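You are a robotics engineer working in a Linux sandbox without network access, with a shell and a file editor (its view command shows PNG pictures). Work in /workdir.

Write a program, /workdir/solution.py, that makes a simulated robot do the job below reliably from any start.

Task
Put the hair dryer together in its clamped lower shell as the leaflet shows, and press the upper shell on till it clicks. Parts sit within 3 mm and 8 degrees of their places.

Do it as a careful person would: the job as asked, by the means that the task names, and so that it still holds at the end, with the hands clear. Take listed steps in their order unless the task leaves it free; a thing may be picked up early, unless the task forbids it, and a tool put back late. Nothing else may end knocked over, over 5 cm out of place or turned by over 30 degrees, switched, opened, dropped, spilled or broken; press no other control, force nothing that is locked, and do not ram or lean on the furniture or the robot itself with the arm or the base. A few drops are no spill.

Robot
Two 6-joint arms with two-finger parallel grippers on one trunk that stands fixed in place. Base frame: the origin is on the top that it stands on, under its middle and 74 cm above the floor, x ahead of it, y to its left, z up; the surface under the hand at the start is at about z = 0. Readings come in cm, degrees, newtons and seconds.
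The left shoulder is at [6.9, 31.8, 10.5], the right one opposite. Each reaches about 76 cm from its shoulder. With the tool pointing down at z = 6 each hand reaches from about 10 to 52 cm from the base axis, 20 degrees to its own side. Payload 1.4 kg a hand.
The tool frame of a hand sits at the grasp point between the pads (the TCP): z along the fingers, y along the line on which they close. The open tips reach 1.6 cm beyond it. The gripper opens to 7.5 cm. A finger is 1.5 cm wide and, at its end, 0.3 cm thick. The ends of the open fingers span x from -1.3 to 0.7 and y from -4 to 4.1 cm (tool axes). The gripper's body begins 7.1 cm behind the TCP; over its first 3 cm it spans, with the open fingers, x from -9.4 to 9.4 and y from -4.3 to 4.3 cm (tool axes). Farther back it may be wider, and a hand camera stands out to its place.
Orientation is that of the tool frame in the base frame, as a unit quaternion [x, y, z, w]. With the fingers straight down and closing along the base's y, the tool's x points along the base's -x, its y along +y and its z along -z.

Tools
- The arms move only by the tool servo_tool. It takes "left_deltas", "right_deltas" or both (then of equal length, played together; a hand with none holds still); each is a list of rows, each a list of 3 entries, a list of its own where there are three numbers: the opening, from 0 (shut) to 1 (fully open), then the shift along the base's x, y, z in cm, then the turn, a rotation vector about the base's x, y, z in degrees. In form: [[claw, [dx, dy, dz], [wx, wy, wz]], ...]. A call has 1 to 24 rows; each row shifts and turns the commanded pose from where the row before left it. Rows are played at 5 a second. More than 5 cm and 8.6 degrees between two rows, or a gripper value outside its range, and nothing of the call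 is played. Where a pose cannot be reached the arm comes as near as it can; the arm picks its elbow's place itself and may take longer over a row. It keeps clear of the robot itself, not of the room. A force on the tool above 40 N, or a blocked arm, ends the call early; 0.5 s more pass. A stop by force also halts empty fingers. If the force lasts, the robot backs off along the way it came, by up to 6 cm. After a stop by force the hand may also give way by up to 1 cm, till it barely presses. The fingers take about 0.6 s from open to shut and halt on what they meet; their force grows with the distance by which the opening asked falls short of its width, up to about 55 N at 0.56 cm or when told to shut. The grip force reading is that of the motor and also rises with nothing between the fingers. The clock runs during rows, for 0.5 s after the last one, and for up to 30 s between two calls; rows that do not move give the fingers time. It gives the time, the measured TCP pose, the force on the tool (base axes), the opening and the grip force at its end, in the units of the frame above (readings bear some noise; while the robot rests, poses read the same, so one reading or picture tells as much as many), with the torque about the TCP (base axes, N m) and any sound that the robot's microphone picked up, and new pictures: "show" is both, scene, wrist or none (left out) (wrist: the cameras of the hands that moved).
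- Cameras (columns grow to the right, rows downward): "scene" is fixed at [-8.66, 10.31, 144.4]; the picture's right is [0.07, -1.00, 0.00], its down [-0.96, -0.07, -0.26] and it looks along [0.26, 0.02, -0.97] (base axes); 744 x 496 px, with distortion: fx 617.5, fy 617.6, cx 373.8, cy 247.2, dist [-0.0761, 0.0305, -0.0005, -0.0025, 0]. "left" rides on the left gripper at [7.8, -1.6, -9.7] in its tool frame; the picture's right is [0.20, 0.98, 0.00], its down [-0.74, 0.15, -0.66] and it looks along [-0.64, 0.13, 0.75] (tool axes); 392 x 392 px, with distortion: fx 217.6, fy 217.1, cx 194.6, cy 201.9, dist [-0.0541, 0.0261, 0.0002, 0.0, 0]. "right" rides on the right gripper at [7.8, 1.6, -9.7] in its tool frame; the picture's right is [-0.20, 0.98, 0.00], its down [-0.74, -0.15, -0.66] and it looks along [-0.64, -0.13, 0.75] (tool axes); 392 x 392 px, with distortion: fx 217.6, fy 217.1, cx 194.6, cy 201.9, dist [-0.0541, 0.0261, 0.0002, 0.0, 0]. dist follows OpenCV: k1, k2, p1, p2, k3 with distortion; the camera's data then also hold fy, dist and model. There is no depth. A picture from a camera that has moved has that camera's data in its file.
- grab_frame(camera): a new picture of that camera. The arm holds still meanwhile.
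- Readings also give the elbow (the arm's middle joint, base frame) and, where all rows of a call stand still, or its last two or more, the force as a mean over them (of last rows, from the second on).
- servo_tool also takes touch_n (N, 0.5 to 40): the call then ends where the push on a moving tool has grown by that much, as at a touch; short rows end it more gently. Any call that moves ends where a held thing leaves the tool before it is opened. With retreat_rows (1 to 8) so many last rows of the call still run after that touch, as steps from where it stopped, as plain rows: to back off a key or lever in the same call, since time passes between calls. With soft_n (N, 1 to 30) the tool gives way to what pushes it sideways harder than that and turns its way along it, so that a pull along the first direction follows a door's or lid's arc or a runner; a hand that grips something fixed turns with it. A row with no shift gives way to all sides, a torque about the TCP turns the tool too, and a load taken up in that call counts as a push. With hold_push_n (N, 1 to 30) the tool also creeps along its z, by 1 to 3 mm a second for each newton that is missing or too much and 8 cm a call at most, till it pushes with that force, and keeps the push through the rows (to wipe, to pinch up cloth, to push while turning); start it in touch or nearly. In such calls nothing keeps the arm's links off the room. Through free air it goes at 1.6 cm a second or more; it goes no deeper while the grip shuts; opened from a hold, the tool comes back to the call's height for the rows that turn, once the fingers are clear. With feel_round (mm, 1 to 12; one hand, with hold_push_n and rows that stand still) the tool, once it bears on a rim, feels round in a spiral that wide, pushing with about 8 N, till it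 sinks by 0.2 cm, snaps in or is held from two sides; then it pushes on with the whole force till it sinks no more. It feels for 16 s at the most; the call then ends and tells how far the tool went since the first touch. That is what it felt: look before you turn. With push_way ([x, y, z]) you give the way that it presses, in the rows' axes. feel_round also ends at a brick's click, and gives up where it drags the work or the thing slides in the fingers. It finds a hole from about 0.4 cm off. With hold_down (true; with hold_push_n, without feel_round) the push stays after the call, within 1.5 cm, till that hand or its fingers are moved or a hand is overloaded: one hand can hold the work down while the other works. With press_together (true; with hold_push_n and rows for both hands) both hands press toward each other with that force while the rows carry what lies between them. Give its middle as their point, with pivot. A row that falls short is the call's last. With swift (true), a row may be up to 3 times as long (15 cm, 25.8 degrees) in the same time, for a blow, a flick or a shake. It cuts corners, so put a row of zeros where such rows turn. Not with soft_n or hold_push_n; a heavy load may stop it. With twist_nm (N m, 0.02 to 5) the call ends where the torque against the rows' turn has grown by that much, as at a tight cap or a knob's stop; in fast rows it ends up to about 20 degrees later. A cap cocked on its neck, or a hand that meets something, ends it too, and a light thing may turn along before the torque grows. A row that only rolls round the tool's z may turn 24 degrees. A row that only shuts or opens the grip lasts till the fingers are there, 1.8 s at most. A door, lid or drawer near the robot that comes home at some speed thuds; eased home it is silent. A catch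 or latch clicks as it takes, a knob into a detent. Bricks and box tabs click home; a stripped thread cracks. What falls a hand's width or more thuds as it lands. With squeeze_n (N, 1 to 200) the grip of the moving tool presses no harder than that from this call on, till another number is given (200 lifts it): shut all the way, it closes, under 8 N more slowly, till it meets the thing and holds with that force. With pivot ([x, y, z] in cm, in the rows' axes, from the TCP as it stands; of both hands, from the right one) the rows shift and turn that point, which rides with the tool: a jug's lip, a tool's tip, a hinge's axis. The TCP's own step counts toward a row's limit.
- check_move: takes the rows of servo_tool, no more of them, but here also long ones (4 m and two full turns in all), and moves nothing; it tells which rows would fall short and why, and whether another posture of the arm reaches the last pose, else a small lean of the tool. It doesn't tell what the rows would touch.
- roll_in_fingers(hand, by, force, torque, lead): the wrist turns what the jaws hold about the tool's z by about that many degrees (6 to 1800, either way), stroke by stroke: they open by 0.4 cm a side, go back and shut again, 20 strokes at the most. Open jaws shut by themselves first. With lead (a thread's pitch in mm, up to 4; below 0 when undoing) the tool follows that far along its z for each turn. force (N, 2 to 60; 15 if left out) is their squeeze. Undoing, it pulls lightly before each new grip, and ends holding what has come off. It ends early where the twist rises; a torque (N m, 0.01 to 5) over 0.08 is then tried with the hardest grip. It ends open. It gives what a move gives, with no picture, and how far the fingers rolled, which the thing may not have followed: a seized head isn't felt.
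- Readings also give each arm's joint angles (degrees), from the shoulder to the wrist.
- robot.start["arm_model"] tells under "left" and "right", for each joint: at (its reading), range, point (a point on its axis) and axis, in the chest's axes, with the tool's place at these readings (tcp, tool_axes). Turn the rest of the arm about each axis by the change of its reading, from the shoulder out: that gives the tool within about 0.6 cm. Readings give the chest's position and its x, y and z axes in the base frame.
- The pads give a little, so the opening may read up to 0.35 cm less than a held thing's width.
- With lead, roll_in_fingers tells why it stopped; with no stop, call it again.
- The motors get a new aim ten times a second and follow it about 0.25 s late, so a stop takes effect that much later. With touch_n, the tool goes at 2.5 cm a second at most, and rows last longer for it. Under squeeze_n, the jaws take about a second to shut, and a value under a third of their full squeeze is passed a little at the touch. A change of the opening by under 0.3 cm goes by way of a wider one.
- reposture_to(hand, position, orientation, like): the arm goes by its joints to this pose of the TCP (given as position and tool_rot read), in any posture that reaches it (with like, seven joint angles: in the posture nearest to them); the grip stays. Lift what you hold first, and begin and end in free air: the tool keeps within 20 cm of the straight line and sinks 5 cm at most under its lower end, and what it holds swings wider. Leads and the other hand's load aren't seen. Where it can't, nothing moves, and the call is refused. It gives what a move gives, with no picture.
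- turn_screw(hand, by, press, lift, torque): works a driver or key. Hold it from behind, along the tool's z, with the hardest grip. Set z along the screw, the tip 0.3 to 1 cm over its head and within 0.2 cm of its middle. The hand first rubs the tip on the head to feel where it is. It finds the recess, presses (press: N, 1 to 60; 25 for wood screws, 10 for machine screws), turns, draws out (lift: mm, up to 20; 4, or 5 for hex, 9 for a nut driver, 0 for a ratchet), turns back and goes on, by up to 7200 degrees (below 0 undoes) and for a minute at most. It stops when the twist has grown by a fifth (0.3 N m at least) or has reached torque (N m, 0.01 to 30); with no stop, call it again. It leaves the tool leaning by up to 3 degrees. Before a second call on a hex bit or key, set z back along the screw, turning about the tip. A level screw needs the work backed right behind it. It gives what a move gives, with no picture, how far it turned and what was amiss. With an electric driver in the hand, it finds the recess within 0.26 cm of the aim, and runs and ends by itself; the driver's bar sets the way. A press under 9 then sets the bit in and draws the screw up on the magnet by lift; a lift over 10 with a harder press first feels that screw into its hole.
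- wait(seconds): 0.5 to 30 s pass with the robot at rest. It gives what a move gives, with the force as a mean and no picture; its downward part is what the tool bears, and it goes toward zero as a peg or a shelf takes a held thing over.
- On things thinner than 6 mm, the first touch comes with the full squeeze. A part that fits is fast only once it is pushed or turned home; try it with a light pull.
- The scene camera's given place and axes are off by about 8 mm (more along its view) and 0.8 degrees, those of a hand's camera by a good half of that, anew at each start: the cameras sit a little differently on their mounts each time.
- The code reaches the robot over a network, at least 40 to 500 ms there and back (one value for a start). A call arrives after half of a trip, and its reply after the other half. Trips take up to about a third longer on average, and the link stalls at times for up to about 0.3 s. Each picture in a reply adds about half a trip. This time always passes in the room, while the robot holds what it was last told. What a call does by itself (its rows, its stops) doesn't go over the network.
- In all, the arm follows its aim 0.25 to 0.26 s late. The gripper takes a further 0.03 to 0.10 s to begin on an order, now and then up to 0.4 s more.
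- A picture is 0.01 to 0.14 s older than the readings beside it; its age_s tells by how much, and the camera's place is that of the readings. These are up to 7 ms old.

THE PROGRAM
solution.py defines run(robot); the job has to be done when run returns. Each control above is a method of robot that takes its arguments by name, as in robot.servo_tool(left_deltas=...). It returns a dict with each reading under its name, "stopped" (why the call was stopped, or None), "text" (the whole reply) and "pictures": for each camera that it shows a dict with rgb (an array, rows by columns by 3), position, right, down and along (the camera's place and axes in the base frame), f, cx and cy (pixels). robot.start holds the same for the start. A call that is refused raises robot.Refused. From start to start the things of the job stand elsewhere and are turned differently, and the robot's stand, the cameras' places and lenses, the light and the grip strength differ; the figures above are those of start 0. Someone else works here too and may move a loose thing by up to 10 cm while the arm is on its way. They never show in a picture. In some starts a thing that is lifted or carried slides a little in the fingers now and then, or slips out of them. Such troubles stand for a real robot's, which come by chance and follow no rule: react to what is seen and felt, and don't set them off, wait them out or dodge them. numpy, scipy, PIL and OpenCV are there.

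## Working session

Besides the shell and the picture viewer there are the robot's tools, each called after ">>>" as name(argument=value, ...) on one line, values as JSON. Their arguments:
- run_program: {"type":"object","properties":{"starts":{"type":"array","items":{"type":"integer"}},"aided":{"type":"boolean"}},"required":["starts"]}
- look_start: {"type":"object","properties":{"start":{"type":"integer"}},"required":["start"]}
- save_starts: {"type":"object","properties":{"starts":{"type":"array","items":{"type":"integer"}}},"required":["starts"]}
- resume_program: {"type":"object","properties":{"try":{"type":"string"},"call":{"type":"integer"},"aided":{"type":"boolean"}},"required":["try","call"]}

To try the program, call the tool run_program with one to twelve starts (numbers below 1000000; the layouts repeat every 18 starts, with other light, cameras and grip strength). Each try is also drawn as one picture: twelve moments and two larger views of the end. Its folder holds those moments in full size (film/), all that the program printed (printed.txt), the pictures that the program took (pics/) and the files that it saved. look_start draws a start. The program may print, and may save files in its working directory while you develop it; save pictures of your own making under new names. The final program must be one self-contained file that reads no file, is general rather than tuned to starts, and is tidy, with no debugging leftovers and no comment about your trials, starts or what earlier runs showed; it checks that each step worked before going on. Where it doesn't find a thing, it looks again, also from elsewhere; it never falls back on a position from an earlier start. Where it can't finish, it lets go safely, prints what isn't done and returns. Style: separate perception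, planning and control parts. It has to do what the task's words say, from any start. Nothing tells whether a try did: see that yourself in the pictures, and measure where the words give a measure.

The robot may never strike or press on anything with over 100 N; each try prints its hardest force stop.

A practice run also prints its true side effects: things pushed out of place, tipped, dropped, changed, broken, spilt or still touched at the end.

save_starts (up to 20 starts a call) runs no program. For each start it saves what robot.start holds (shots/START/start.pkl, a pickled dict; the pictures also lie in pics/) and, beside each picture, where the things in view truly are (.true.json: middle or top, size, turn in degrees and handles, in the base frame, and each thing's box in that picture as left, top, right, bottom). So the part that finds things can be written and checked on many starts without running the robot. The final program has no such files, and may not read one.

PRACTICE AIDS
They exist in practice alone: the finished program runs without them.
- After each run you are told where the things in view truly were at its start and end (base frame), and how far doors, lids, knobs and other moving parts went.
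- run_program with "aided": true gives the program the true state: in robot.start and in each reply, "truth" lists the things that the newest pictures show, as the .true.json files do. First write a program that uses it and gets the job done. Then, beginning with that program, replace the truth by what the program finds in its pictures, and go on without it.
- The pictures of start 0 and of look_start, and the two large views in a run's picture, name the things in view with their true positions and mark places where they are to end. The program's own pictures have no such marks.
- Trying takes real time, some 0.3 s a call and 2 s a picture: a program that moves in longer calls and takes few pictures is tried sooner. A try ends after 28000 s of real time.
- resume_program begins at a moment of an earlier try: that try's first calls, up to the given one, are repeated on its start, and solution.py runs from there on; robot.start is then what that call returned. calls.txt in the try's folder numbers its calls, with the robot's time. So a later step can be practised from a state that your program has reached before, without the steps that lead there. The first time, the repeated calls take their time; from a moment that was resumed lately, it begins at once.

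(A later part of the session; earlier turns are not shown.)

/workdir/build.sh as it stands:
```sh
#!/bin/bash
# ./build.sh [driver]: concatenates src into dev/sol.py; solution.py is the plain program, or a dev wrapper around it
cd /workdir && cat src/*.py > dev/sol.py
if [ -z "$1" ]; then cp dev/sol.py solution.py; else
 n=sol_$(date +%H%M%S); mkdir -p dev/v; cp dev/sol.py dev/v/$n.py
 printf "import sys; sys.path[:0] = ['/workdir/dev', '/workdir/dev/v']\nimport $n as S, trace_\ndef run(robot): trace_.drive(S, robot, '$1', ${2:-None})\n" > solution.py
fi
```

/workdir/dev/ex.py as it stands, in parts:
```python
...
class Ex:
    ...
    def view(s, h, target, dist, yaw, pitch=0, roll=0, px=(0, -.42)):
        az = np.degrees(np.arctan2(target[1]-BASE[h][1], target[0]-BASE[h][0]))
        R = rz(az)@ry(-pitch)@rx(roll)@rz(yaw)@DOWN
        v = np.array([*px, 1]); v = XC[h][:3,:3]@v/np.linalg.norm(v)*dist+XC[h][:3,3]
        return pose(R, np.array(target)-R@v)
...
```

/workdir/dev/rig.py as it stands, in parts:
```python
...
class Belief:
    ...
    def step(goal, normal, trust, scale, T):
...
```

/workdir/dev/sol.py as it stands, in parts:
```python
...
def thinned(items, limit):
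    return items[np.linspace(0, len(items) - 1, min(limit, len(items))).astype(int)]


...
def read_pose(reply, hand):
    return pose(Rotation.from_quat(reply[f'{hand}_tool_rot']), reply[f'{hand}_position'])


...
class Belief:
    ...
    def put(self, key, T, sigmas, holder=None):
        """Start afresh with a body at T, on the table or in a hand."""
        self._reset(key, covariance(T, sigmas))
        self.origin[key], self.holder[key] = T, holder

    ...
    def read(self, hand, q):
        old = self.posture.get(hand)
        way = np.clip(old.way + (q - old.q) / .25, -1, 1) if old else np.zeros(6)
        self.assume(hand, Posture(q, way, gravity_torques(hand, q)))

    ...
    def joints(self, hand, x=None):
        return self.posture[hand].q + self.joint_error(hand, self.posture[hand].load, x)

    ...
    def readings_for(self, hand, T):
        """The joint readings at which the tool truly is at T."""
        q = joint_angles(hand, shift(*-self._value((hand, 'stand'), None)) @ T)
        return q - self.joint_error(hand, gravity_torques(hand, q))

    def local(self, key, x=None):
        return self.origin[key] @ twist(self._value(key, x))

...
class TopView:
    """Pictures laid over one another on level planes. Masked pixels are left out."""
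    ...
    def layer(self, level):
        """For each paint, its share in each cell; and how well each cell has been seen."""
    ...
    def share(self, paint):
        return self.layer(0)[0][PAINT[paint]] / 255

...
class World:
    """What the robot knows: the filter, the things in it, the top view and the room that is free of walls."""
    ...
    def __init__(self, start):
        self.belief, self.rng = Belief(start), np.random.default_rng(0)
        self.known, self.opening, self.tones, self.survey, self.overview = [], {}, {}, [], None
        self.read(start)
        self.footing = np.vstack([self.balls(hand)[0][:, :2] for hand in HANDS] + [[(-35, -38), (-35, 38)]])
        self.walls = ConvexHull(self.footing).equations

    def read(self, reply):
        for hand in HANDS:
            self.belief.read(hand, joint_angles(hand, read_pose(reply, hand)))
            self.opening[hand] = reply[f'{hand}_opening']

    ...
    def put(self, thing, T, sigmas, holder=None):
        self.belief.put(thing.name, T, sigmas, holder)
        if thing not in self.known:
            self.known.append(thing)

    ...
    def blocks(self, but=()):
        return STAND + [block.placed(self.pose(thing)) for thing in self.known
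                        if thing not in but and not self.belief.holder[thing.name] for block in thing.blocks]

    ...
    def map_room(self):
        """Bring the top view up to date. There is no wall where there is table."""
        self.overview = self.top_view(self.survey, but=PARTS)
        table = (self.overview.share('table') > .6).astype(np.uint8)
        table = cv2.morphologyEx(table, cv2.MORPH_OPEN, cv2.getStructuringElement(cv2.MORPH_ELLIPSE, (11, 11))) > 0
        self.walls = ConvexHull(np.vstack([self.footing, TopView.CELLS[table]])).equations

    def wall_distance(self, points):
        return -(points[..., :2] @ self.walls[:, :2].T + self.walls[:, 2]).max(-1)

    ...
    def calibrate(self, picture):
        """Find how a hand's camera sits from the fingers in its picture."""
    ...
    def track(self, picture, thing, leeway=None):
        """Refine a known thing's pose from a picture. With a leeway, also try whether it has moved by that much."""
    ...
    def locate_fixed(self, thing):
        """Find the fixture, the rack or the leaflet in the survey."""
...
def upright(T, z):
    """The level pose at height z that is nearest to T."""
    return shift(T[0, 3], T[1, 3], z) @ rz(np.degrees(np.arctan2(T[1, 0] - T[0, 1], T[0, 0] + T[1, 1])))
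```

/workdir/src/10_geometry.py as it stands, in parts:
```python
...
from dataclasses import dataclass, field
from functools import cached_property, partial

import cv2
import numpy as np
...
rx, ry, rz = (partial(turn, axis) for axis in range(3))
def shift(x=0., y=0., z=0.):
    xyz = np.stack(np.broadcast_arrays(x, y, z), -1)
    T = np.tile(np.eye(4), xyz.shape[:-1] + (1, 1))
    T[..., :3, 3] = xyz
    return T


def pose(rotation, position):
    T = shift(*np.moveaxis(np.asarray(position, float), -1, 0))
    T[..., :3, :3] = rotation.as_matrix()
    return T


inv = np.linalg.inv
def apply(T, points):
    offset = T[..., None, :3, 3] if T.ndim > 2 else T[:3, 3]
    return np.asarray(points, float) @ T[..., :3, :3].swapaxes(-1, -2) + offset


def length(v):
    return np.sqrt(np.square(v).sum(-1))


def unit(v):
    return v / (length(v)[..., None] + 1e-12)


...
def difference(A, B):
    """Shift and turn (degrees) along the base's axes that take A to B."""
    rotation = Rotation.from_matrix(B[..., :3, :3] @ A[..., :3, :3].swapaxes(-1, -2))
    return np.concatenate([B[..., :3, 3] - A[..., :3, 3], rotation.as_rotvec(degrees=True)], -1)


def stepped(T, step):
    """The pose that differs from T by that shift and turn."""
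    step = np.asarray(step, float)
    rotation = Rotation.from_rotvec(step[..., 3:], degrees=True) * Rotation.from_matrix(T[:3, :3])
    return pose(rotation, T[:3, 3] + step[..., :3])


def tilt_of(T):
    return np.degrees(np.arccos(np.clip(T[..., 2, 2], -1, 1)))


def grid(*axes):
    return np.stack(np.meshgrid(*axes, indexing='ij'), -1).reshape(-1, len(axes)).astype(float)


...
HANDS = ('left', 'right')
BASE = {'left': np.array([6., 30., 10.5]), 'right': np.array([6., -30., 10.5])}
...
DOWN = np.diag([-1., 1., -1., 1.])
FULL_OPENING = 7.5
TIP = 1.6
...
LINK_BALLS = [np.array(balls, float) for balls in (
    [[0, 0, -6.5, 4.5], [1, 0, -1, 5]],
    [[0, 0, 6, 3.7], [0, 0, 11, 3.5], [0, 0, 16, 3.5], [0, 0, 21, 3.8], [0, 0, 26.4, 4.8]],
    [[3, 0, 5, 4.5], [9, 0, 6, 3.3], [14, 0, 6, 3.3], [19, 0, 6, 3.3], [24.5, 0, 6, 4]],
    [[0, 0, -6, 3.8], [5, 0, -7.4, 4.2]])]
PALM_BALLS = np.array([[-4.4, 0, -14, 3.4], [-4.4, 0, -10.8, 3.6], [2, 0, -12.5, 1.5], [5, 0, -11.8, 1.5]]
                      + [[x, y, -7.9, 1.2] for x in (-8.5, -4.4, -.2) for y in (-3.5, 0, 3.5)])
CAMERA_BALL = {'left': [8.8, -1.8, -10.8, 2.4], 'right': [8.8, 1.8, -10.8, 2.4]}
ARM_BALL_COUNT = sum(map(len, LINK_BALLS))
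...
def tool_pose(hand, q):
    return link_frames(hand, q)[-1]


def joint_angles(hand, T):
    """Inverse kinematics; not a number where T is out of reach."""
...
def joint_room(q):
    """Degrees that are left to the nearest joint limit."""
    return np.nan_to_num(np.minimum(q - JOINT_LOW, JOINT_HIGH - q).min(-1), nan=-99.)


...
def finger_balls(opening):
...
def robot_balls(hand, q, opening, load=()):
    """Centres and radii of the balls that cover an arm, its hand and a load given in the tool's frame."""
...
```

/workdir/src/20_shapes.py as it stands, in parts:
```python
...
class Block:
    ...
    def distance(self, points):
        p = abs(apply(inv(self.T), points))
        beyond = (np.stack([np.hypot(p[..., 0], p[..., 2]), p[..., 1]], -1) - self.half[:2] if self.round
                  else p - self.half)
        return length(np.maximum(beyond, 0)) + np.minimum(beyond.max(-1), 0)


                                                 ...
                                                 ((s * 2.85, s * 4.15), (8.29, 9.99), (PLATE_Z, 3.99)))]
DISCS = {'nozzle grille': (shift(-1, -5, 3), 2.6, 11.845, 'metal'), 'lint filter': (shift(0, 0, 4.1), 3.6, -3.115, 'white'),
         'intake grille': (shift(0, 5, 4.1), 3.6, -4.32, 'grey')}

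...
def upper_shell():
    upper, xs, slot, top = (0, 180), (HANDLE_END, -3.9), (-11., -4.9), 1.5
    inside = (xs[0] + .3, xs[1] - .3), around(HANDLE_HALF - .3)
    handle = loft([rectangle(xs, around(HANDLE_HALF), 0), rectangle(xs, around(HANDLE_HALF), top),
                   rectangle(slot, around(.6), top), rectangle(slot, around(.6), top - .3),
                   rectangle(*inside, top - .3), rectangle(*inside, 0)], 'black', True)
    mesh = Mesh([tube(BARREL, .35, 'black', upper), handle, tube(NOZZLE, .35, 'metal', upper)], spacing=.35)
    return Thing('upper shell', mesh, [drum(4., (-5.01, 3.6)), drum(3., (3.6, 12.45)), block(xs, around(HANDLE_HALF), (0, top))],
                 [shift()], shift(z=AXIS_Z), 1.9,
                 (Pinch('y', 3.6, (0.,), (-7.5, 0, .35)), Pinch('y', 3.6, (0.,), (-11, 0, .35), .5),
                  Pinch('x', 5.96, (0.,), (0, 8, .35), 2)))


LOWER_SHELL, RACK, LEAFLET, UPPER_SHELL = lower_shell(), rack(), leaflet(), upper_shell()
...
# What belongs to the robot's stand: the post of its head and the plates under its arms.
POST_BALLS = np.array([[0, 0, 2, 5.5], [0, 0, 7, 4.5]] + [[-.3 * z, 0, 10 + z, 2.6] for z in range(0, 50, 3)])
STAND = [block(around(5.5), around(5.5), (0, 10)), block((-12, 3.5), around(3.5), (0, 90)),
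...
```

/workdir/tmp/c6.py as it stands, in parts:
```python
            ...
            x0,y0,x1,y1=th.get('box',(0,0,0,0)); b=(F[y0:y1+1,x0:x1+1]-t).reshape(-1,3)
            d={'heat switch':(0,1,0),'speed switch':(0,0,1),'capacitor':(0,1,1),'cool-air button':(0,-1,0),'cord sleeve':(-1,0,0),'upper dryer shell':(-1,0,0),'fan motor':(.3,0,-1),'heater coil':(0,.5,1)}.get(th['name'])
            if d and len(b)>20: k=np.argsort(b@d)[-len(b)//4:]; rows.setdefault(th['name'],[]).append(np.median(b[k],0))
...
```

View /workdir/tmp/a.png

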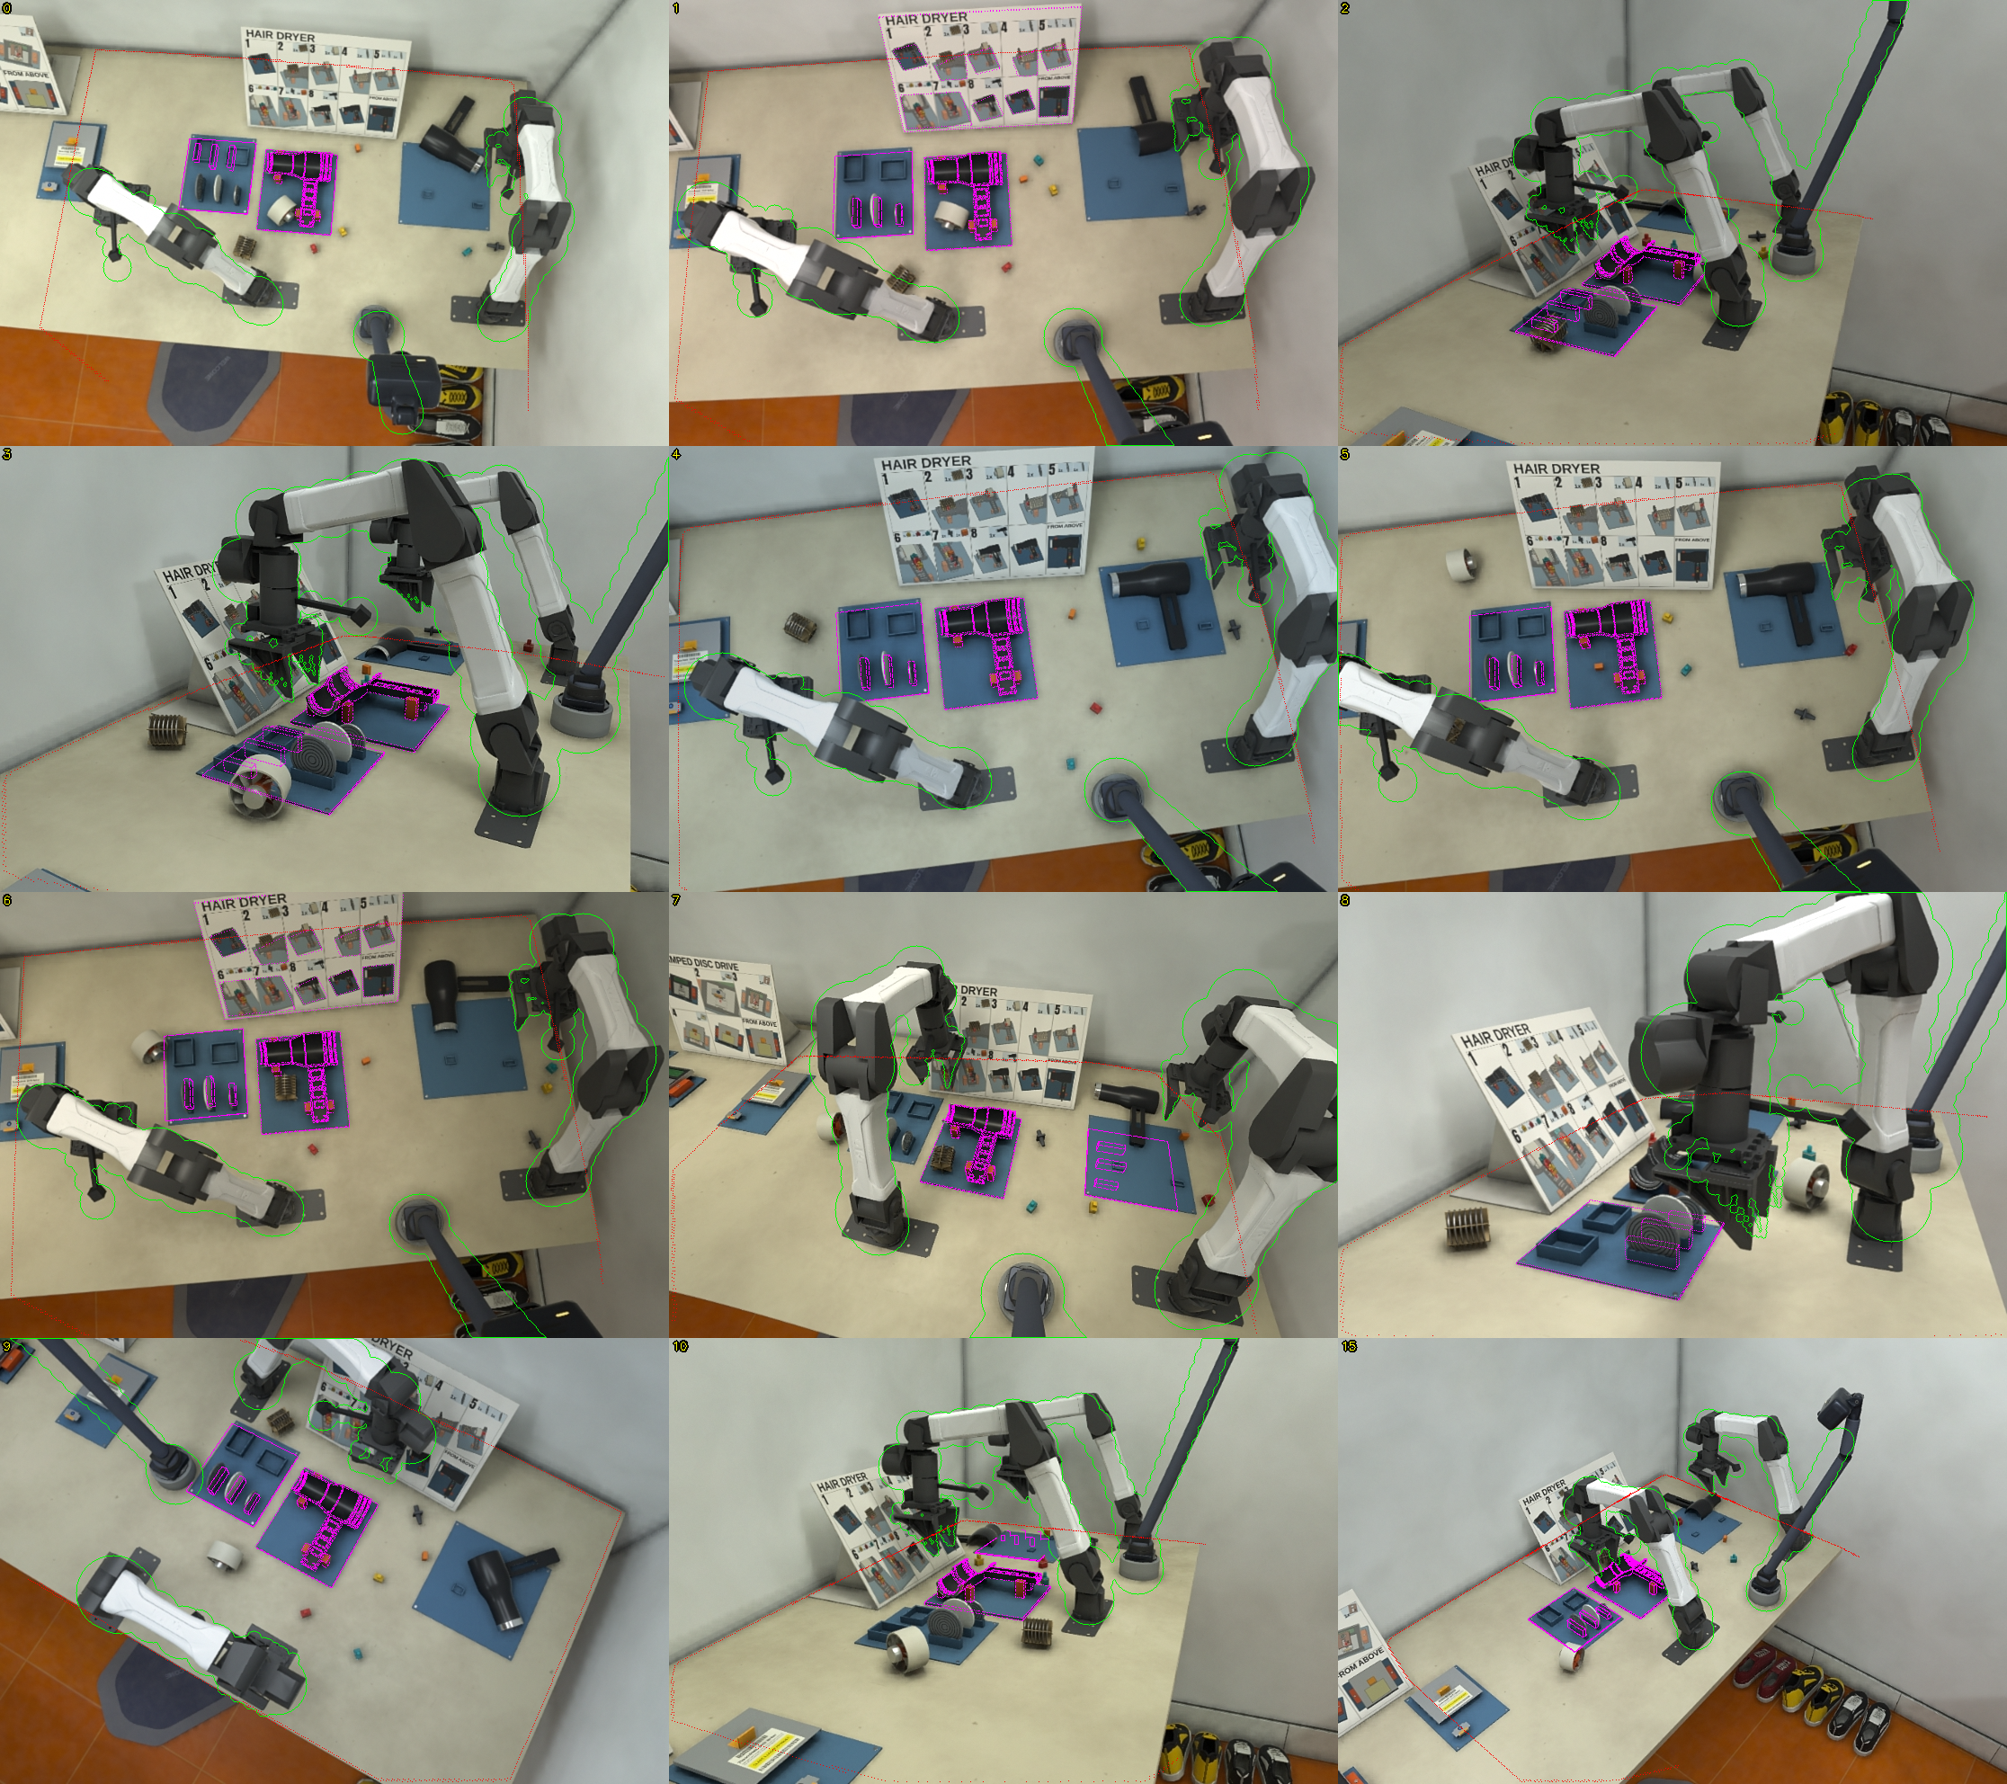

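```bash
cd /workdir && cat > src/50_planning.py <<'E'

# ======================================================================================================================
# Planning
# ======================================================================================================================

PARK = np.array([0., -30, 0, -35, 0, 0])
CRUISE = 9.        # no loose part is that tall
UNKNOWN = 27.5     # nor is the leaflet
HOVER = 3.5
ROOM = 2.5         # degrees that are kept from the joints' limits


def other_hand(hand):
    return HANDS[hand == HANDS[0]]


def subdivided(hand, corners, step):
    """Postures along a broken line in joint space, `step` cm or 2.6 times as many degrees apart at the most."""
    path = [corners[0]]
    for a, b in zip(corners, corners[1:]):
        poses = tool_pose(hand, np.linspace(a, b, 9))
        moves = difference(poses[:-1], poses[1:])
        size = max(8 * length(moves[:, :3]).max(), 8 * length(moves[:, 3:]).max() / 2.6, abs(b - a).max() / 3.5)
        path += list(np.linspace(a, b, int(np.ceil(size / step)) + 1)[1:])
    return np.array(path)


class Space:
    """The room that one arm has, with what it holds."""
    MARGIN = .7    # kept by all but the fingers and their load

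    def __init__(self, world, hand, opening=None, but=(), loaded=True, other=None):
        self.world, self.hand, self.blocks = world, hand, world.blocks(but)
        self.opening = world.opening[hand] if opening is None else opening
        self.other = world.balls(other_hand(hand)) if other is None else robot_balls(other_hand(hand), other, FULL_OPENING)
        self.floor = 0 if LEAFLET in world.known else UNKNOWN
        part = world.held(hand) if loaded else None
        self.load = [np.insert(apply(world.belief.local(part.name), thinned(part.mesh.points, 80)), 3, .05, 1)] if part else []

    def measure(self, q, opening=None):
        """For each posture, the least gap to anything and the height of the hand's lowest point."""
        centres, radii = robot_balls(self.hand, q, self.opening if opening is None else opening, self.load)
        radii = radii + self.MARGIN * (np.arange(len(radii)) <= ARM_BALL_COUNT + len(PALM_BALLS))
        upper, wrist = len(LINK_BALLS[0]) + len(LINK_BALLS[1]), ARM_BALL_COUNT
        lowest = (centres[:, upper:, 2] - radii[upper:]).min(1)
        gaps = [lowest - self.floor, (self.world.wall_distance(centres[:, upper - 2:]) - radii[upper - 2:]).min(1) + 2]

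        points, sizes = centres[:, upper - 3:], radii[upper - 3:]
        low, high = points.min((0, 1)) - 9, points.max((0, 1)) + 9
        for block in self.blocks:
            if length(block.T[:3, 3] - np.clip(block.T[:3, 3], low, high)) < length(block.half):
                gaps.append((block.distance(points) - sizes).min(1))
        gaps.append((length(centres[:, wrist:, None] - centres[:, None, :upper + 2])
                     - radii[wrist:, None] - radii[:upper + 2]).min((1, 2)) + self.MARGIN)
        near = length(self.other[0] - np.clip(self.other[0], low, high)) < self.other[1]
        if near.any():
            gaps.append((length(points[:, :, None] - self.other[0][near]) - sizes[:, None] - self.other[1][near]).min((1, 2)) - 1)
        return np.min(gaps, 0), lowest

    def gaps(self, q, opening=None):
        return np.concatenate([self.measure(q[k:k + 64], opening)[0] for k in range(0, len(q), 64)])

    def way_out(self, q):
        """Postures that take the hand straight up from q, leaning where that is needed to reach."""
        (gap,), (lowest,) = self.measure(q[None])
        T, heights = tool_pose(self.hand, q), np.arange(0, min(CRUISE + 1.5 - lowest, 12), .7)
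        best, merit = q[None], -np.inf
        if len(heights) < 2 or self.floor:
            return best
        outward = -rz(q[0])[:3, 1]
        for lean, axis in [(0, outward)] + [(lean, axis) for lean in (12, 24, 36) for axis in (T[:3, 1], -T[:3, 1], outward)]:
            steps = np.c_[0 * heights, 0 * heights, heights, np.outer(lean * np.clip((heights - 1) / 8, 0, 1), axis)]
            path = joint_angles(self.hand, stepped(T, steps))
            path = path[:np.argmin(np.r_[joint_room(path) > min(ROOM, joint_room(q)) - .5, False])]
            gaps, lows = self.measure(path) if len(path) else ([], [])
            count = np.argmin(np.r_[np.greater(gaps, min(gap, .4) - .15), False])
            if count and min(lows[count - 1], CRUISE) + min(gaps[count - 1], 1.5) - lean / 30 > merit:
                best, merit = path[:count], min(lows[count - 1], CRUISE) + min(gaps[count - 1], 1.5) - lean / 30
            if merit > CRUISE:
                break
        return best

    def allows(self, corners):
        """Whether a way keeps its distance. Near its ends it may be as close and as low as they are."""
        path = subdivided(self.hand, corners, 1.5)
        gaps, lows = self.measure(path)
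        steps = np.arange(len(path))
        need_gap = np.minimum(1.5, np.minimum(gaps[0] + .1 * steps, gaps[-1] + .1 * steps[::-1]) - .3)
        need_low = np.minimum(CRUISE, np.minimum(lows[0] + .3 * steps, lows[-1] + .3 * steps[::-1]) - 1.5)
        return (gaps >= need_gap).all() and (lows >= need_low).all()

    def path(self, start, goal):
        """Postures from start to goal, one for each row of a move, or None."""
        ends = tool_pose(self.hand, np.array([start, goal]))
        if length(ends[0, :3, 3] - ends[1, :3, 3]) < 10 and abs(goal - start).max() < 40 and self.allows([start, goal]):
            return subdivided(self.hand, [start, goal], 1.5)
        out, back = self.way_out(start), self.way_out(goal)[::-1]
        a, b = out[-1], back[0]

        def drawn_in(q, share):
            return q + share * (PARK - q) * [0, 1, 1, 1, 1, 0]
        shares = sorted(grid(*[(0, .12, .3, .6, 1)] * 2).tolist(), key=sum)
        ways = [[a, drawn_in(a, first), drawn_in(b, second), b] for first, second in shares]
        for _ in range(120):
            p, r = (drawn_in(q, self.world.rng.uniform()) + self.world.rng.normal(0, [15, 10, 10, 10, 10, 30]) for q in (a, b))
            ways += [[a, p, r, b]] * bool(joint_room(np.array([p, r])).min() > ROOM)
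        way = next(filter(self.allows, ways), None)
        if way is None:
            return None
        return np.vstack([out[:-1:2], subdivided(self.hand, way, 2.4 if self.load else 3.), back[:0:-2][::-1]])


def camera_poses(world, hand, q):
    return tool_pose(hand, q) @ world.belief.local((hand, 'mount'))


def survey_views(world, hand, count):
    """Postures whose pictures add most to the top view."""
    q = world.rng.uniform([-95, -50, -40, -75, -50, -115], [95, 35, 60, 15, 50, 115], (2500, 6))
    q[:, 3] -= q[:, 1] + q[:, 2]
    q = q[(joint_room(q) > ROOM) & (tool_pose(hand, q)[:, 2, 3] > 14)]
    cells = TopView.CELLS[::10, ::10].reshape(-1, 2)
    wanted = (world.wall_distance(cells) > -3 - 20 * (LEAFLET not in world.known)) & (cells[:, 0] > 0)
    wanted &= length(cells - BASE[hand][:2]) < np.minimum(length(cells - BASE[other_hand(hand)][:2]) + 15, 75)
    seen = world.overview.layer(0)[1][::10, ::10].ravel()[wanted]
    cameras = camera_poses(world, hand, q)
    P = apply(inv(cameras), np.insert(cells[wanted], 2, 0, 1))
    x, y = np.moveaxis(P[..., :2] / np.maximum(P[..., 2:], .1), -1, 0)
    worth = ((abs(x) < .8) & (y > -.85) & (y < -.05)) * np.clip(215 * cameras[:, 2:3, 3] / np.square(P).sum(-1), 0, 6) ** 2
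    space, views = Space(world, hand, other=PARK), []
    for _ in range(count):
        gains = np.log((seen + worth + 5) / (seen + 5)).sum(1)
        order = np.argsort(-gains)[:300]
        free = order[space.gaps(q[order]) > 2.5]
        if len(free):
            views.append(q[free[0]])
            seen = seen + worth[free[0]]
    return sorted(views, key=lambda view: view[0])


def close_view(world, hand, target, radius, but=(), avoid=()):
    """Cost and posture of a good look at a target, from another side than the places to avoid; or None."""
    count, rng = 3000, world.rng
    azimuth = np.degrees(np.arctan2(*(target - BASE[hand])[1::-1]))
    swing, pitch, side, roll, far = rng.uniform([-30, -70, -40, -115, 1], [30, 15, 40, 115, 2], (count, 5)).T
    rays = unit(np.c_[rng.uniform([-.3, -.55], [.3, -.2], (count, 2)), np.ones(count)]) * ((18 + radius) * far)[:, None]
    T = rz(azimuth + swing) @ ry(pitch) @ rx(side) @ rz(roll) @ DOWN
    T[:, :3, 3] = target - (T[:, :3, :3] @ apply(world.belief.local((hand, 'mount')), rays)[..., None])[..., 0]
    q = joint_angles(hand, T)
    q, far = q[joint_room(q) > ROOM], far[joint_room(q) > ROOM]
    eyes = camera_poses(world, hand, q)[:, :3, 3]
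    sight = unit(eyes - target)
    cost = 2 * far + 6 * (sight[:, 2] - .88) ** 2 + abs(q - world.belief.joints(hand)).sum(1) / 400 + abs(q[:, 5]) / 300
    for place in avoid:
        cost += 3 * np.exp(-np.square(sight - unit(place - target)).sum(1) / .3)
    order = np.argsort(cost)[:128]
    if not len(order):
        return None
    gaps, lows = Space(world, hand, other=PARK).measure(q[order])
    lines = target + np.linspace(.08, .9, 25)[:, None] * (eyes[order] - target)[:, None]
    hidden = np.min([block.distance(lines).min(1) for block in world.blocks(but)], 0) < .4
    cost = cost[order] + 4 * hidden + np.where((gaps > 2) & (lows > CRUISE - 1), 0, np.inf)
    return (cost.min(), q[order[cost.argmin()]]) if np.isfinite(cost.min()) else None


@dataclass(eq=False)
class Grip:
    T: np.ndarray    # the tool's pose in the part's frame
    width: float
    cost: float


def grips_of(part):
    """All grips that touch a part with the pads alone."""
    grips = []
    for pinch in part.pinches:
        balls = np.vstack([PALM_BALLS, *CAMERA_BALL.values(), finger_balls(pinch.width + .3)])
        for (rank, standoff), side, tilt in product(enumerate(pinch.standoffs), (0, 180), range(-130, 131, 10)):
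            T = shift(*pinch.middle) @ rz(side + 90 * (pinch.axis == 'x')) @ ry(tilt) @ shift(z=standoff + TIP) @ DOWN
            if min((block.distance(apply(T, balls[:, :3])) - balls[:, 3]).min() for block in part.blocks) > 0:
                grips.append(Grip(T, pinch.width, pinch.cost + .1 * rank))
    return grips


def seats_of(part):
    """The poses in the dryer that are right for a part, and what each costs."""
    ways = grid((0, 180) if part.reversible else (0,), np.arange(-180, 180, 10) if part.round else (0,))
    return part.seat @ rz(ways[:, 0]) @ ry(ways[:, 1]), abs(ways[:, 1]) / 100


def table_places(world, part):
    """Poses in which a part can be put down clear of everything, and what each costs."""
    cells = np.insert(TopView.CELLS, 2, .3, -1)
    taken = world.wall_distance(cells) < 4
    for block in world.blocks(but=[part]):
        taken |= block.distance(np.insert(TopView.CELLS, 2, min(block.T[2, 3], 5), -1)) < .3
    clear, bare = distance_transform_edt(~taken, TopView.CELL), world.overview.share('table')
    spots = grid(np.arange(10, 68, 5), np.arange(-55, 66, 5), np.arange(0, 180 if part.reversible else 360, 30))
    rest = part.rests[0]
    places = shift(spots[:, 0], spots[:, 1]) @ rz(spots[:, 2]) @ shift(*-part.mesh.middle[:2]) @ rest
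    outline = apply(places, thinned(part.mesh.points, 40))[..., :2]
    at = tuple(np.moveaxis(np.clip((outline - TopView.CELLS[0, 0]) / TopView.CELL, 0, np.subtract(taken.shape, 1)), -1, 0).astype(int))
    free = clear[at].min(1)
    cost = np.exp(-free / 3) + 1.5 * (1 - bare[at].mean(1))
    return places[free > 1.5], cost[free > 1.5]


class Router:
    """Finds the best chain of grips that takes a part to its seat. Between two grips the part is put down."""
    PUT_DOWN = 2.

    def __init__(self, world, part):
        self.world, self.part, self.grips = world, part, grips_of(part)
        seats, seat_costs = seats_of(part)
        spots, spot_costs = table_places(world, part)
        self.seat_count, self.seats = len(seats), seats
        self.places = np.concatenate([world.pose(LOWER_SHELL) @ seats, spots, [world.pose(part)]])
        self.place_costs = np.r_[seat_costs, spot_costs + self.PUT_DOWN, np.inf]
        self.spaces = {hand: Space(world, hand, but=[part], loaded=False, other=PARK) for hand in HANDS}
        holder = world.belief.holder[part.name]
        self.moves = [(hand, grip) for hand in HANDS for grip in self.grips]
        if holder:
            self.moves.append((holder, Grip(inv(world.belief.local(part.name)), world.widths[holder], 0)))
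        self.costs = np.array([self.reach_costs(*move) for move in self.moves])
        self.checked = np.zeros(self.costs.shape, bool)

    def postures(self, hand, grip, places):
        """Joint angles at the grip and above it."""
        T = self.places[places] @ grip.T
        return joint_angles(hand, np.array([T, shift(z=HOVER) @ T]))

    def reach_costs(self, hand, grip):
        costs = np.full(len(self.places), np.inf)
        lean = 180 - tilt_of(self.places @ grip.T)
        places = np.flatnonzero((lean < 65) & (length(self.places[:, :3, 3] - BASE[hand]) < 85))
        room = joint_room(self.postures(hand, grip, places)).min(0)
        costs[places] = np.where(room > ROOM, grip.cost + .6 * (lean[places] / 40) ** 2 + .6 * np.exp(-np.maximum(room, 0) / 5), np.inf)
        return costs

    def check(self, move, places):
        """Strike out those of the places at which a move's hand would touch something. Tells if there was news."""
        places = places[~self.checked[move, places] & np.isfinite(self.costs[move, places])]
        if len(places):
            hand, grip = self.moves[move]
            q = self.postures(hand, grip, places)
            gaps = self.spaces[hand].gaps(q.reshape(-1, 6), min(grip.width + .5, FULL_OPENING)).reshape(2, -1).min(0)
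            self.costs[move, places] += np.where(gaps > 0, .5 * np.exp(-np.maximum(gaps, 0) / .15), np.inf)
            self.checked[move, places] = True
        return len(places) > 0

    def chain(self):
        """Total cost, and the (move, from, to) of each step of the cheapest chain as far as it has been checked."""
        onward = np.where(np.arange(len(self.places)) < self.seat_count, 0, np.inf)
        fresh = 2 * len(self.grips)
        stages = []
        for _ in range(4):
            totals = self.costs + self.place_costs + onward
            targets, carried = totals.argmin(1), totals.min(1)
            picks = (self.costs + carried[:, None])[:fresh]
            stages.append((targets, picks.argmin(0)))
            onward = np.r_[np.zeros(self.seat_count), picks.min(0)[self.seat_count:]]
        held = len(self.moves) > fresh
        steps, place = [], len(self.places) - 1
        for targets, picks in stages[::-1]:
            move = fresh if held and not steps else picks[place]
            steps.append((move, None if move == fresh else place, targets[move]))
            place = targets[move]
            if place < self.seat_count:
                break
        return carried[fresh] if held else onward[-1], steps

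    def next_step(self):
        """Hand, grip, the pose to take the part to and whether that is a seat (then in the dryer's frame); or None."""
        for _ in range(400):
            cost, steps = self.chain()
            if not np.isfinite(cost):
                return None
            news = False
            for move, origin, target in steps:
                rivals = np.argsort(self.costs[move] + self.place_costs)[:12]
                news |= self.check(move, np.unique([target, *([] if origin is None else [origin])]))
                if news:
                    self.check(move, rivals)
            if not news:
                move, _, target = steps[0]
                seated = target < self.seat_count
                return *self.moves[move], self.seats[target] if seated else self.places[target], seated
        return None

E
python - <<'E'
p='/workdir/src/10_geometry.py'; s=open(p).read()
s=s.replace('from functools import cached_property, partial\n','from functools import cached_property, partial\nfrom itertools import product\n')
open(p,'w').write(s)
p='/workdir/src/40_world.py'; s=open(p).read()
s=s.replace("self.known, self.opening, self.tones, self.survey, self.overview = [], {}, {}, [], None","self.known, self.survey, self.overview = [], [], None\n        self.opening, self.widths, self.tones = {}, {}, {}")
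open(p,'w').write(s)
p='/workdir/src/20_shapes.py'; s=open(p).read()
s=s.replace("[[-.3 * z, 0, 10 + z, 2.6]","[[-.36 * z, 0, 10 + z, 2.8]")
open(p,'w').write(s)
E
cat > src/60_arm.py <<'E'

# ======================================================================================================================
# Control: one arm
# ======================================================================================================================

class Setback(Exception):
    """A step did not work out. The job goes on from how things stand."""


def line(start, goal, step):
    """Poses along a straight line, without its start."""
    move = difference(start, goal)
    count = int(max(length(move[:3]) / step, length(move[3:]) / (3 * step))) + 1
    return list(stepped(start, np.outer(np.arange(1, count + 1) / count, move)))


class Arm:
    """Moves a hand to true poses. The bias is what the command needs on top to overcome sag and friction."""
    BIAS_LIMIT = np.array([1., 1., 1.4, 3., 3., 3.])

    def __init__(self, robot, world, hand):
        self.robot, self.world, self.hand = robot, world, hand
        self.command, self.bias = read_pose(robot.start, hand), np.zeros(6)
        self.claw, self.reply = min(world.opening[hand] / FULL_OPENING, 1.), robot.start

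    @property
    def tool(self):
        return self.world.belief.tool(self.hand)

    def command_for(self, T):
        q = self.world.belief.readings_for(self.hand, T)
        if joint_room(q) < -2:
            raise Setback(f'the {self.hand} hand cannot reach there')
        return stepped(tool_pose(self.hand, q), self.bias)

    def send(self, commands, **options):
        """Play commanded poses. Steps that are too long for one row are split."""
        poses = [self.command]
        for command in commands:
            move = difference(poses[-1], command)
            poses += line(poses[-1], command, 2.5) if length(move[:3]) > 4.8 or length(move[3:]) > 8.4 else [command]
        for first in range(0, len(poses) - 1, 24):
            part = np.array(poses[first:first + 25])
            rows = [[self.claw, step[:3].tolist(), step[3:].tolist()] for step in difference(part[:-1], part[1:])]
            self.reply = self.robot.servo_tool(**{f'{self.hand}_deltas': rows}, show='none', **options)
            self.world.read(self.reply)
            self.command = part[-1]
            if self.reply['stopped'] or 'out of reach' in self.reply['text']:
                self.command, self.bias = read_pose(self.reply, self.hand), np.zeros(6)
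                raise Setback(self.reply['stopped'] or f'the {self.hand} hand fell short')

    def set_opening(self, opening, **options):
        self.claw = float(np.clip(opening / FULL_OPENING, 0, 1))
        self.send([self.command] * 2, **options)

    def look(self):
        return self.world.picture(self.hand, self.robot.grab_frame(camera=self.hand)['pictures'][self.hand])

    def travel(self, q, opening=None):
        """Go to a posture by a clear path. An empty hand takes on a new opening on the way."""
        widest = max(self.world.opening[self.hand], opening or 0)
        path = Space(self.world, self.hand, widest).path(self.world.belief.joints(self.hand), q)
        if path is None:
            raise Setback(f'no clear path for the {self.hand} hand')
        if opening is not None:
            self.claw = min(opening / FULL_OPENING, 1.)
        commands = []
        for T in tool_pose(self.hand, path[1:]):
            self.bias *= .8
            commands.append(self.command_for(T))
        self.send(commands + commands[-1:])

    def glide(self, goal, step=.7):
        """Go to a pose in a straight line."""
        self.send([self.command_for(T) for T in line(self.tool, goal, step)])

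    def correct(self, goal, axes=1.):
        """Add to the bias from what is missing to the goal."""
        self.bias = np.clip(self.bias + .6 * axes * difference(self.tool, goal), -self.BIAS_LIMIT, self.BIAS_LIMIT)

    def settle(self, goal, sideways, upward=.15, turn=1., tries=8):
        """Go to a pose and work off the remaining error."""
        self.glide(goal)
        for _ in range(tries):
            error = difference(self.tool, goal)
            if length(error[:2]) < sideways and abs(error[2]) < upward and length(error[3:]) < turn:
                break
            self.correct(goal)
            self.send([self.command_for(goal)])

E
cat > src/70_job.py <<'E'

# ======================================================================================================================
# Control: the job
# ======================================================================================================================

class Assembly:
    def __init__(self, robot):
        self.robot, self.world = robot, World(robot.start)
        self.arms = {hand: Arm(robot, self.world, hand) for hand in HANDS}

    # ---- looking

    def park(self, hand):
        if abs(self.world.belief.joints(hand) - PARK).max() > 5:
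            self.arms[hand].travel(PARK)

    def arm(self, hand):
        """An arm to work with, once the other is out of its way."""
        self.park(other_hand(hand))
        return self.arms[hand]

    def scene(self):
        return self.world.picture('scene', self.robot.grab_frame(camera='scene')['pictures']['scene'])

    def prepare(self):
        """Raise the arms and find how the cameras sit on the hands."""
        world = self.world
        world.survey.append(world.picture('scene', self.robot.start['pictures']['scene']))
        world.map_room()
        for hand in HANDS:
            world.calibrate(world.picture(hand, self.robot.start['pictures'][hand]))
        for hand in HANDS:
            self.park(hand)
        world.survey.append(self.scene())
        self.study_survey()

    def study_survey(self):
        for thing in (LOWER_SHELL, RACK, LEAFLET):
            if thing not in self.world.known:
                self.world.locate_fixed(thing)
        self.world.map_room()

    def survey(self, count=4):
        world = self.world
        for hand in HANDS:
            for k, q in enumerate(survey_views(world, hand, count)):
                self.arm(hand).travel(q, (5., 2.6)[k % 2])
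                picture = self.arms[hand].look()
                world.calibrate(picture)
                world.survey.append(picture)
                if LOWER_SHELL in world.known:
                    world.track(picture, LOWER_SHELL)
        self.study_survey()
E
cat > dev/trace_.py <<'E'
"""dev wrapper: logs calls, pictures and world snapshots; drivers"""
import pickle, time, copy, os, traceback, numpy as np, sys
np.set_printoptions(precision=2, suppress=True, linewidth=190)
class Tap:
    def __init__(s, robot):
        s._r, s.start, s.Refused, s.n, s.f, s.truth, s.last = robot, robot.start, robot.Refused, 0, open('calls.pkl', 'wb'), {}, robot.start
        s.note('start', {}, robot.start)
    def note(s, name, kw, r):
        for t in r.get('truth', []): s.truth[t['name']] = t
        pickle.dump((name, kw, r), s.f); s.f.flush(); s.last = r
    def __getattr__(s, name):
        def call(**kw):
            r = getattr(s._r, name)(**kw); s.n += 1; s.note(name, kw, r)
            if r.get('stopped'): print('   [%d] STOPPED' % s.n, r['stopped'])
            for k in r:
                if 'sound' in k or 'heard' in k: print('   [%d] SOUND' % s.n, k, r[k])
            return r
        return call
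def drive(S, robot, name, arg):
    import importlib, drivers
    tap = Tap(robot); t = time.process_time()
    try: getattr(drivers, name)(S, tap, arg)
    except Exception: traceback.print_exc(file=sys.stdout)
    import resource
    print('calls', tap.n, 'cpu %.0f s' % (time.process_time() - t), 'robot time', tap.last.get('t'), 'MB', resource.getrusage(0).ru_maxrss // 1024)
def load(run):
    out = []
    with open(f'/workdir/runs/{run}/calls.pkl', 'rb') as f:
        while True:
            try: out.append(pickle.load(f))
            except EOFError: return out
E
cat > dev/drivers.py <<'E'
import numpy as np
def survey(S, tap, arg):
    """survey, then close views of the small parts from the truth"""
    job = S.Assembly(tap); w = job.world
    job.prepare(); print('known', [t.name for t in w.known], tap.n)
    def cheat():
        if S.LEAFLET not in w.known and S.LOWER_SHELL in w.known:
            w.put(S.LEAFLET, S.upright(w.pose(S.LOWER_SHELL), 0) @ S.shift(10, -2, 0), [2, 2, .1, .1, .1, 5]); print('assumed leaflet')
    cheat(); job.survey(); print('known', [t.name for t in w.known], tap.n); cheat()
    names = {'upper shell': 'upper dryer shell'}
    for part in S.PARTS:
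        t = tap.truth.get(names.get(part.name, part.name))
        if t is None or part.name in ('nozzle grille', 'intake grille'): continue
        c, avoid = np.array(t['centre'], float), []
        for k in range(2 if part.name in arg else 1):
            views = [(v[0], h, v[1]) for h in S.HANDS if (v := S.close_view(w, h, c, part.mesh.radius, avoid=avoid))]
            if not views: print('no view', part.name); break
            cost, h, q = min(views, key=lambda v: v[0])
            try: job.arm(h).travel(q, 7.5)
            except S.Setback as e: print('setback', e); continue
            pic = job.arms[h].look(); avoid.append(pic.pose[:3, 3]); print('VIEW', tap.n, h, part.name, round(cost, 2), q.round())
E
cat src/*.py > dev/sol.py
cat > tmp/fake.py <<'E'
# kinematic stand-in robot, to test the planning code without the simulator
import sys,pickle,json,glob; sys.path.insert(0,'/workdir/dev')
import sol as S, numpy as np
from scipy.spatial.transform import Rotation
def truth(s):
    d={}
    for s2 in (s%18+18,s):
      for f in glob.glob(f'/workdir/shots/{s2}/pics/*.true.json'):
        j=json.load(open(f))
        for t in (j if isinstance(j,list) else j.get('things',j)): d[t['name']]=t
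    return d
class Fake:
    Refused=ValueError
    def __init__(s,n):
        s.start=pickle.load(open(f'/workdir/shots/{n}/start.pkl','rb')); s.start['truth']=list(truth(n).values()); s.state={k:v for k,v in s.start.items() if k!='pictures'}; s.state.update(stopped=None,text=''); s.rows=0
    def servo_tool(s,**kw):
        for h in S.HANDS:
            T=S.read_pose(s.state,h)
            for c,p,w in kw.get(h+'_deltas',[]):
                assert np.linalg.norm(p)<=5 and np.linalg.norm(w)<=8.6
                T=S.stepped(T,p+w); s.state[h+'_opening']=7.5*c; s.rows+=1
                assert S.joint_room(S.joint_angles(h,T))>-1
            s.state[h+'_position']=T[:3,3]; s.state[h+'_tool_rot']=Rotation.from_matrix(T[:3,:3]).as_quat()
        return dict(s.state)
    def grab_frame(s,camera): return {'pictures':{camera:s.start['pictures'][camera]}}
if __name__=='__main__':
    import trace_,os; os.chdir('/workdir/tmp')
    for n in sys.argv[1:]:
        r=Fake(int(n)); trace_.drive(S,r,'survey',('heat switch',)); print('rows',r.rows)
E
python tmp/fake.py 4 9
```

```text
known ['lower shell', 'rack'] 3
assumed leaflet
known ['lower shell', 'rack', 'leaflet'] 23
VIEW 26 left heater coil 2.65 [ 34.  33. -31. -24.  -1. -43.]
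VIEW 28 left fan motor 2.4 [ 50.  17. -11.  -5.  -5. -13.]
VIEW 30 left lint filter 2.13 [ 45.  15.  -1. -10. -13. -10.]
VIEW 32 left cool-air button 2.61 [-76.  11.   5. -10.  -0. -13.]
VIEW 34 left heat switch 2.14 [-67.  17.  -0. -20.   7. -13.]
VIEW 37 right heat switch 2.61 [ 50.  17.   3. -22.  33.   5.]
VIEW 39 right speed switch 2.41 [ 10.  45. -45. -24.  22.   7.]
VIEW 41 right capacitor 2.29 [ 50.  50. -55. -12.  -8.  -2.]
VIEW 43 right cord sleeve 2.43 [ -2.  22.  -8.  -8. -14.  -4.]
VIEW 45 right upper shell 2.36 [  6.  -7.   2. -14.  11.  -2.]
calls 45 cpu 12 s robot time None MB 202
rows 361
known ['lower shell', 'rack'] 3
assumed leaflet
known ['lower shell', 'rack', 'leaflet'] 20
VIEW 23 left heater coil 2.49 [-49. -10.  24.  -6.  15. -10.]
VIEW 26 right fan motor 2.38 [ 37. -11.  12. -13.   8.   1.]
VIEW 28 right lint filter 2.33 [ 45.  18.  -4. -16.  38.  -9.]
VIEW 30 right cool-air button 2.49 [ 11.  53. -61. -18.  11.  -4.]
VIEW 32 right heat switch 2.42 [ 23.  35. -30. -14.  -2. -23.]
VIEW 34 right heat switch 2.79 [ 20.  42. -42.  -8.   5.  66.]
VIEW 36 right speed switch 2.51 [ 39.  52. -58. -18.   2.  41.]
VIEW 39 left capacitor 2.86 [-20.  42. -33. -46.  11.  63.]
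VIEW 41 left cord sleeve 2.53 [-17.  39. -35. -31.   8.  60.]
VIEW 44 left upper shell 3.32 [-24.  57. -55. -38.  30. -94.]
calls 44 cpu 13 s robot time None MB 219
rows 330
```

```bash
cd /workdir && ./build.sh survey "('heat switch','cool-air button','upper shell','heater coil')" && cat solution.py && (nohup sh -c 'while true; do free -m | sed -n 2p; sleep 20; done' > tmp/mem.log 2>&1 &)
```

```text
import sys; sys.path[:0] = ['/workdir/dev', '/workdir/dev/v']
import sol_012018 as S, trace_
def run(robot): trace_.drive(S, robot, 'survey', ('heat switch','cool-air button','upper shell','heater coil'))
```

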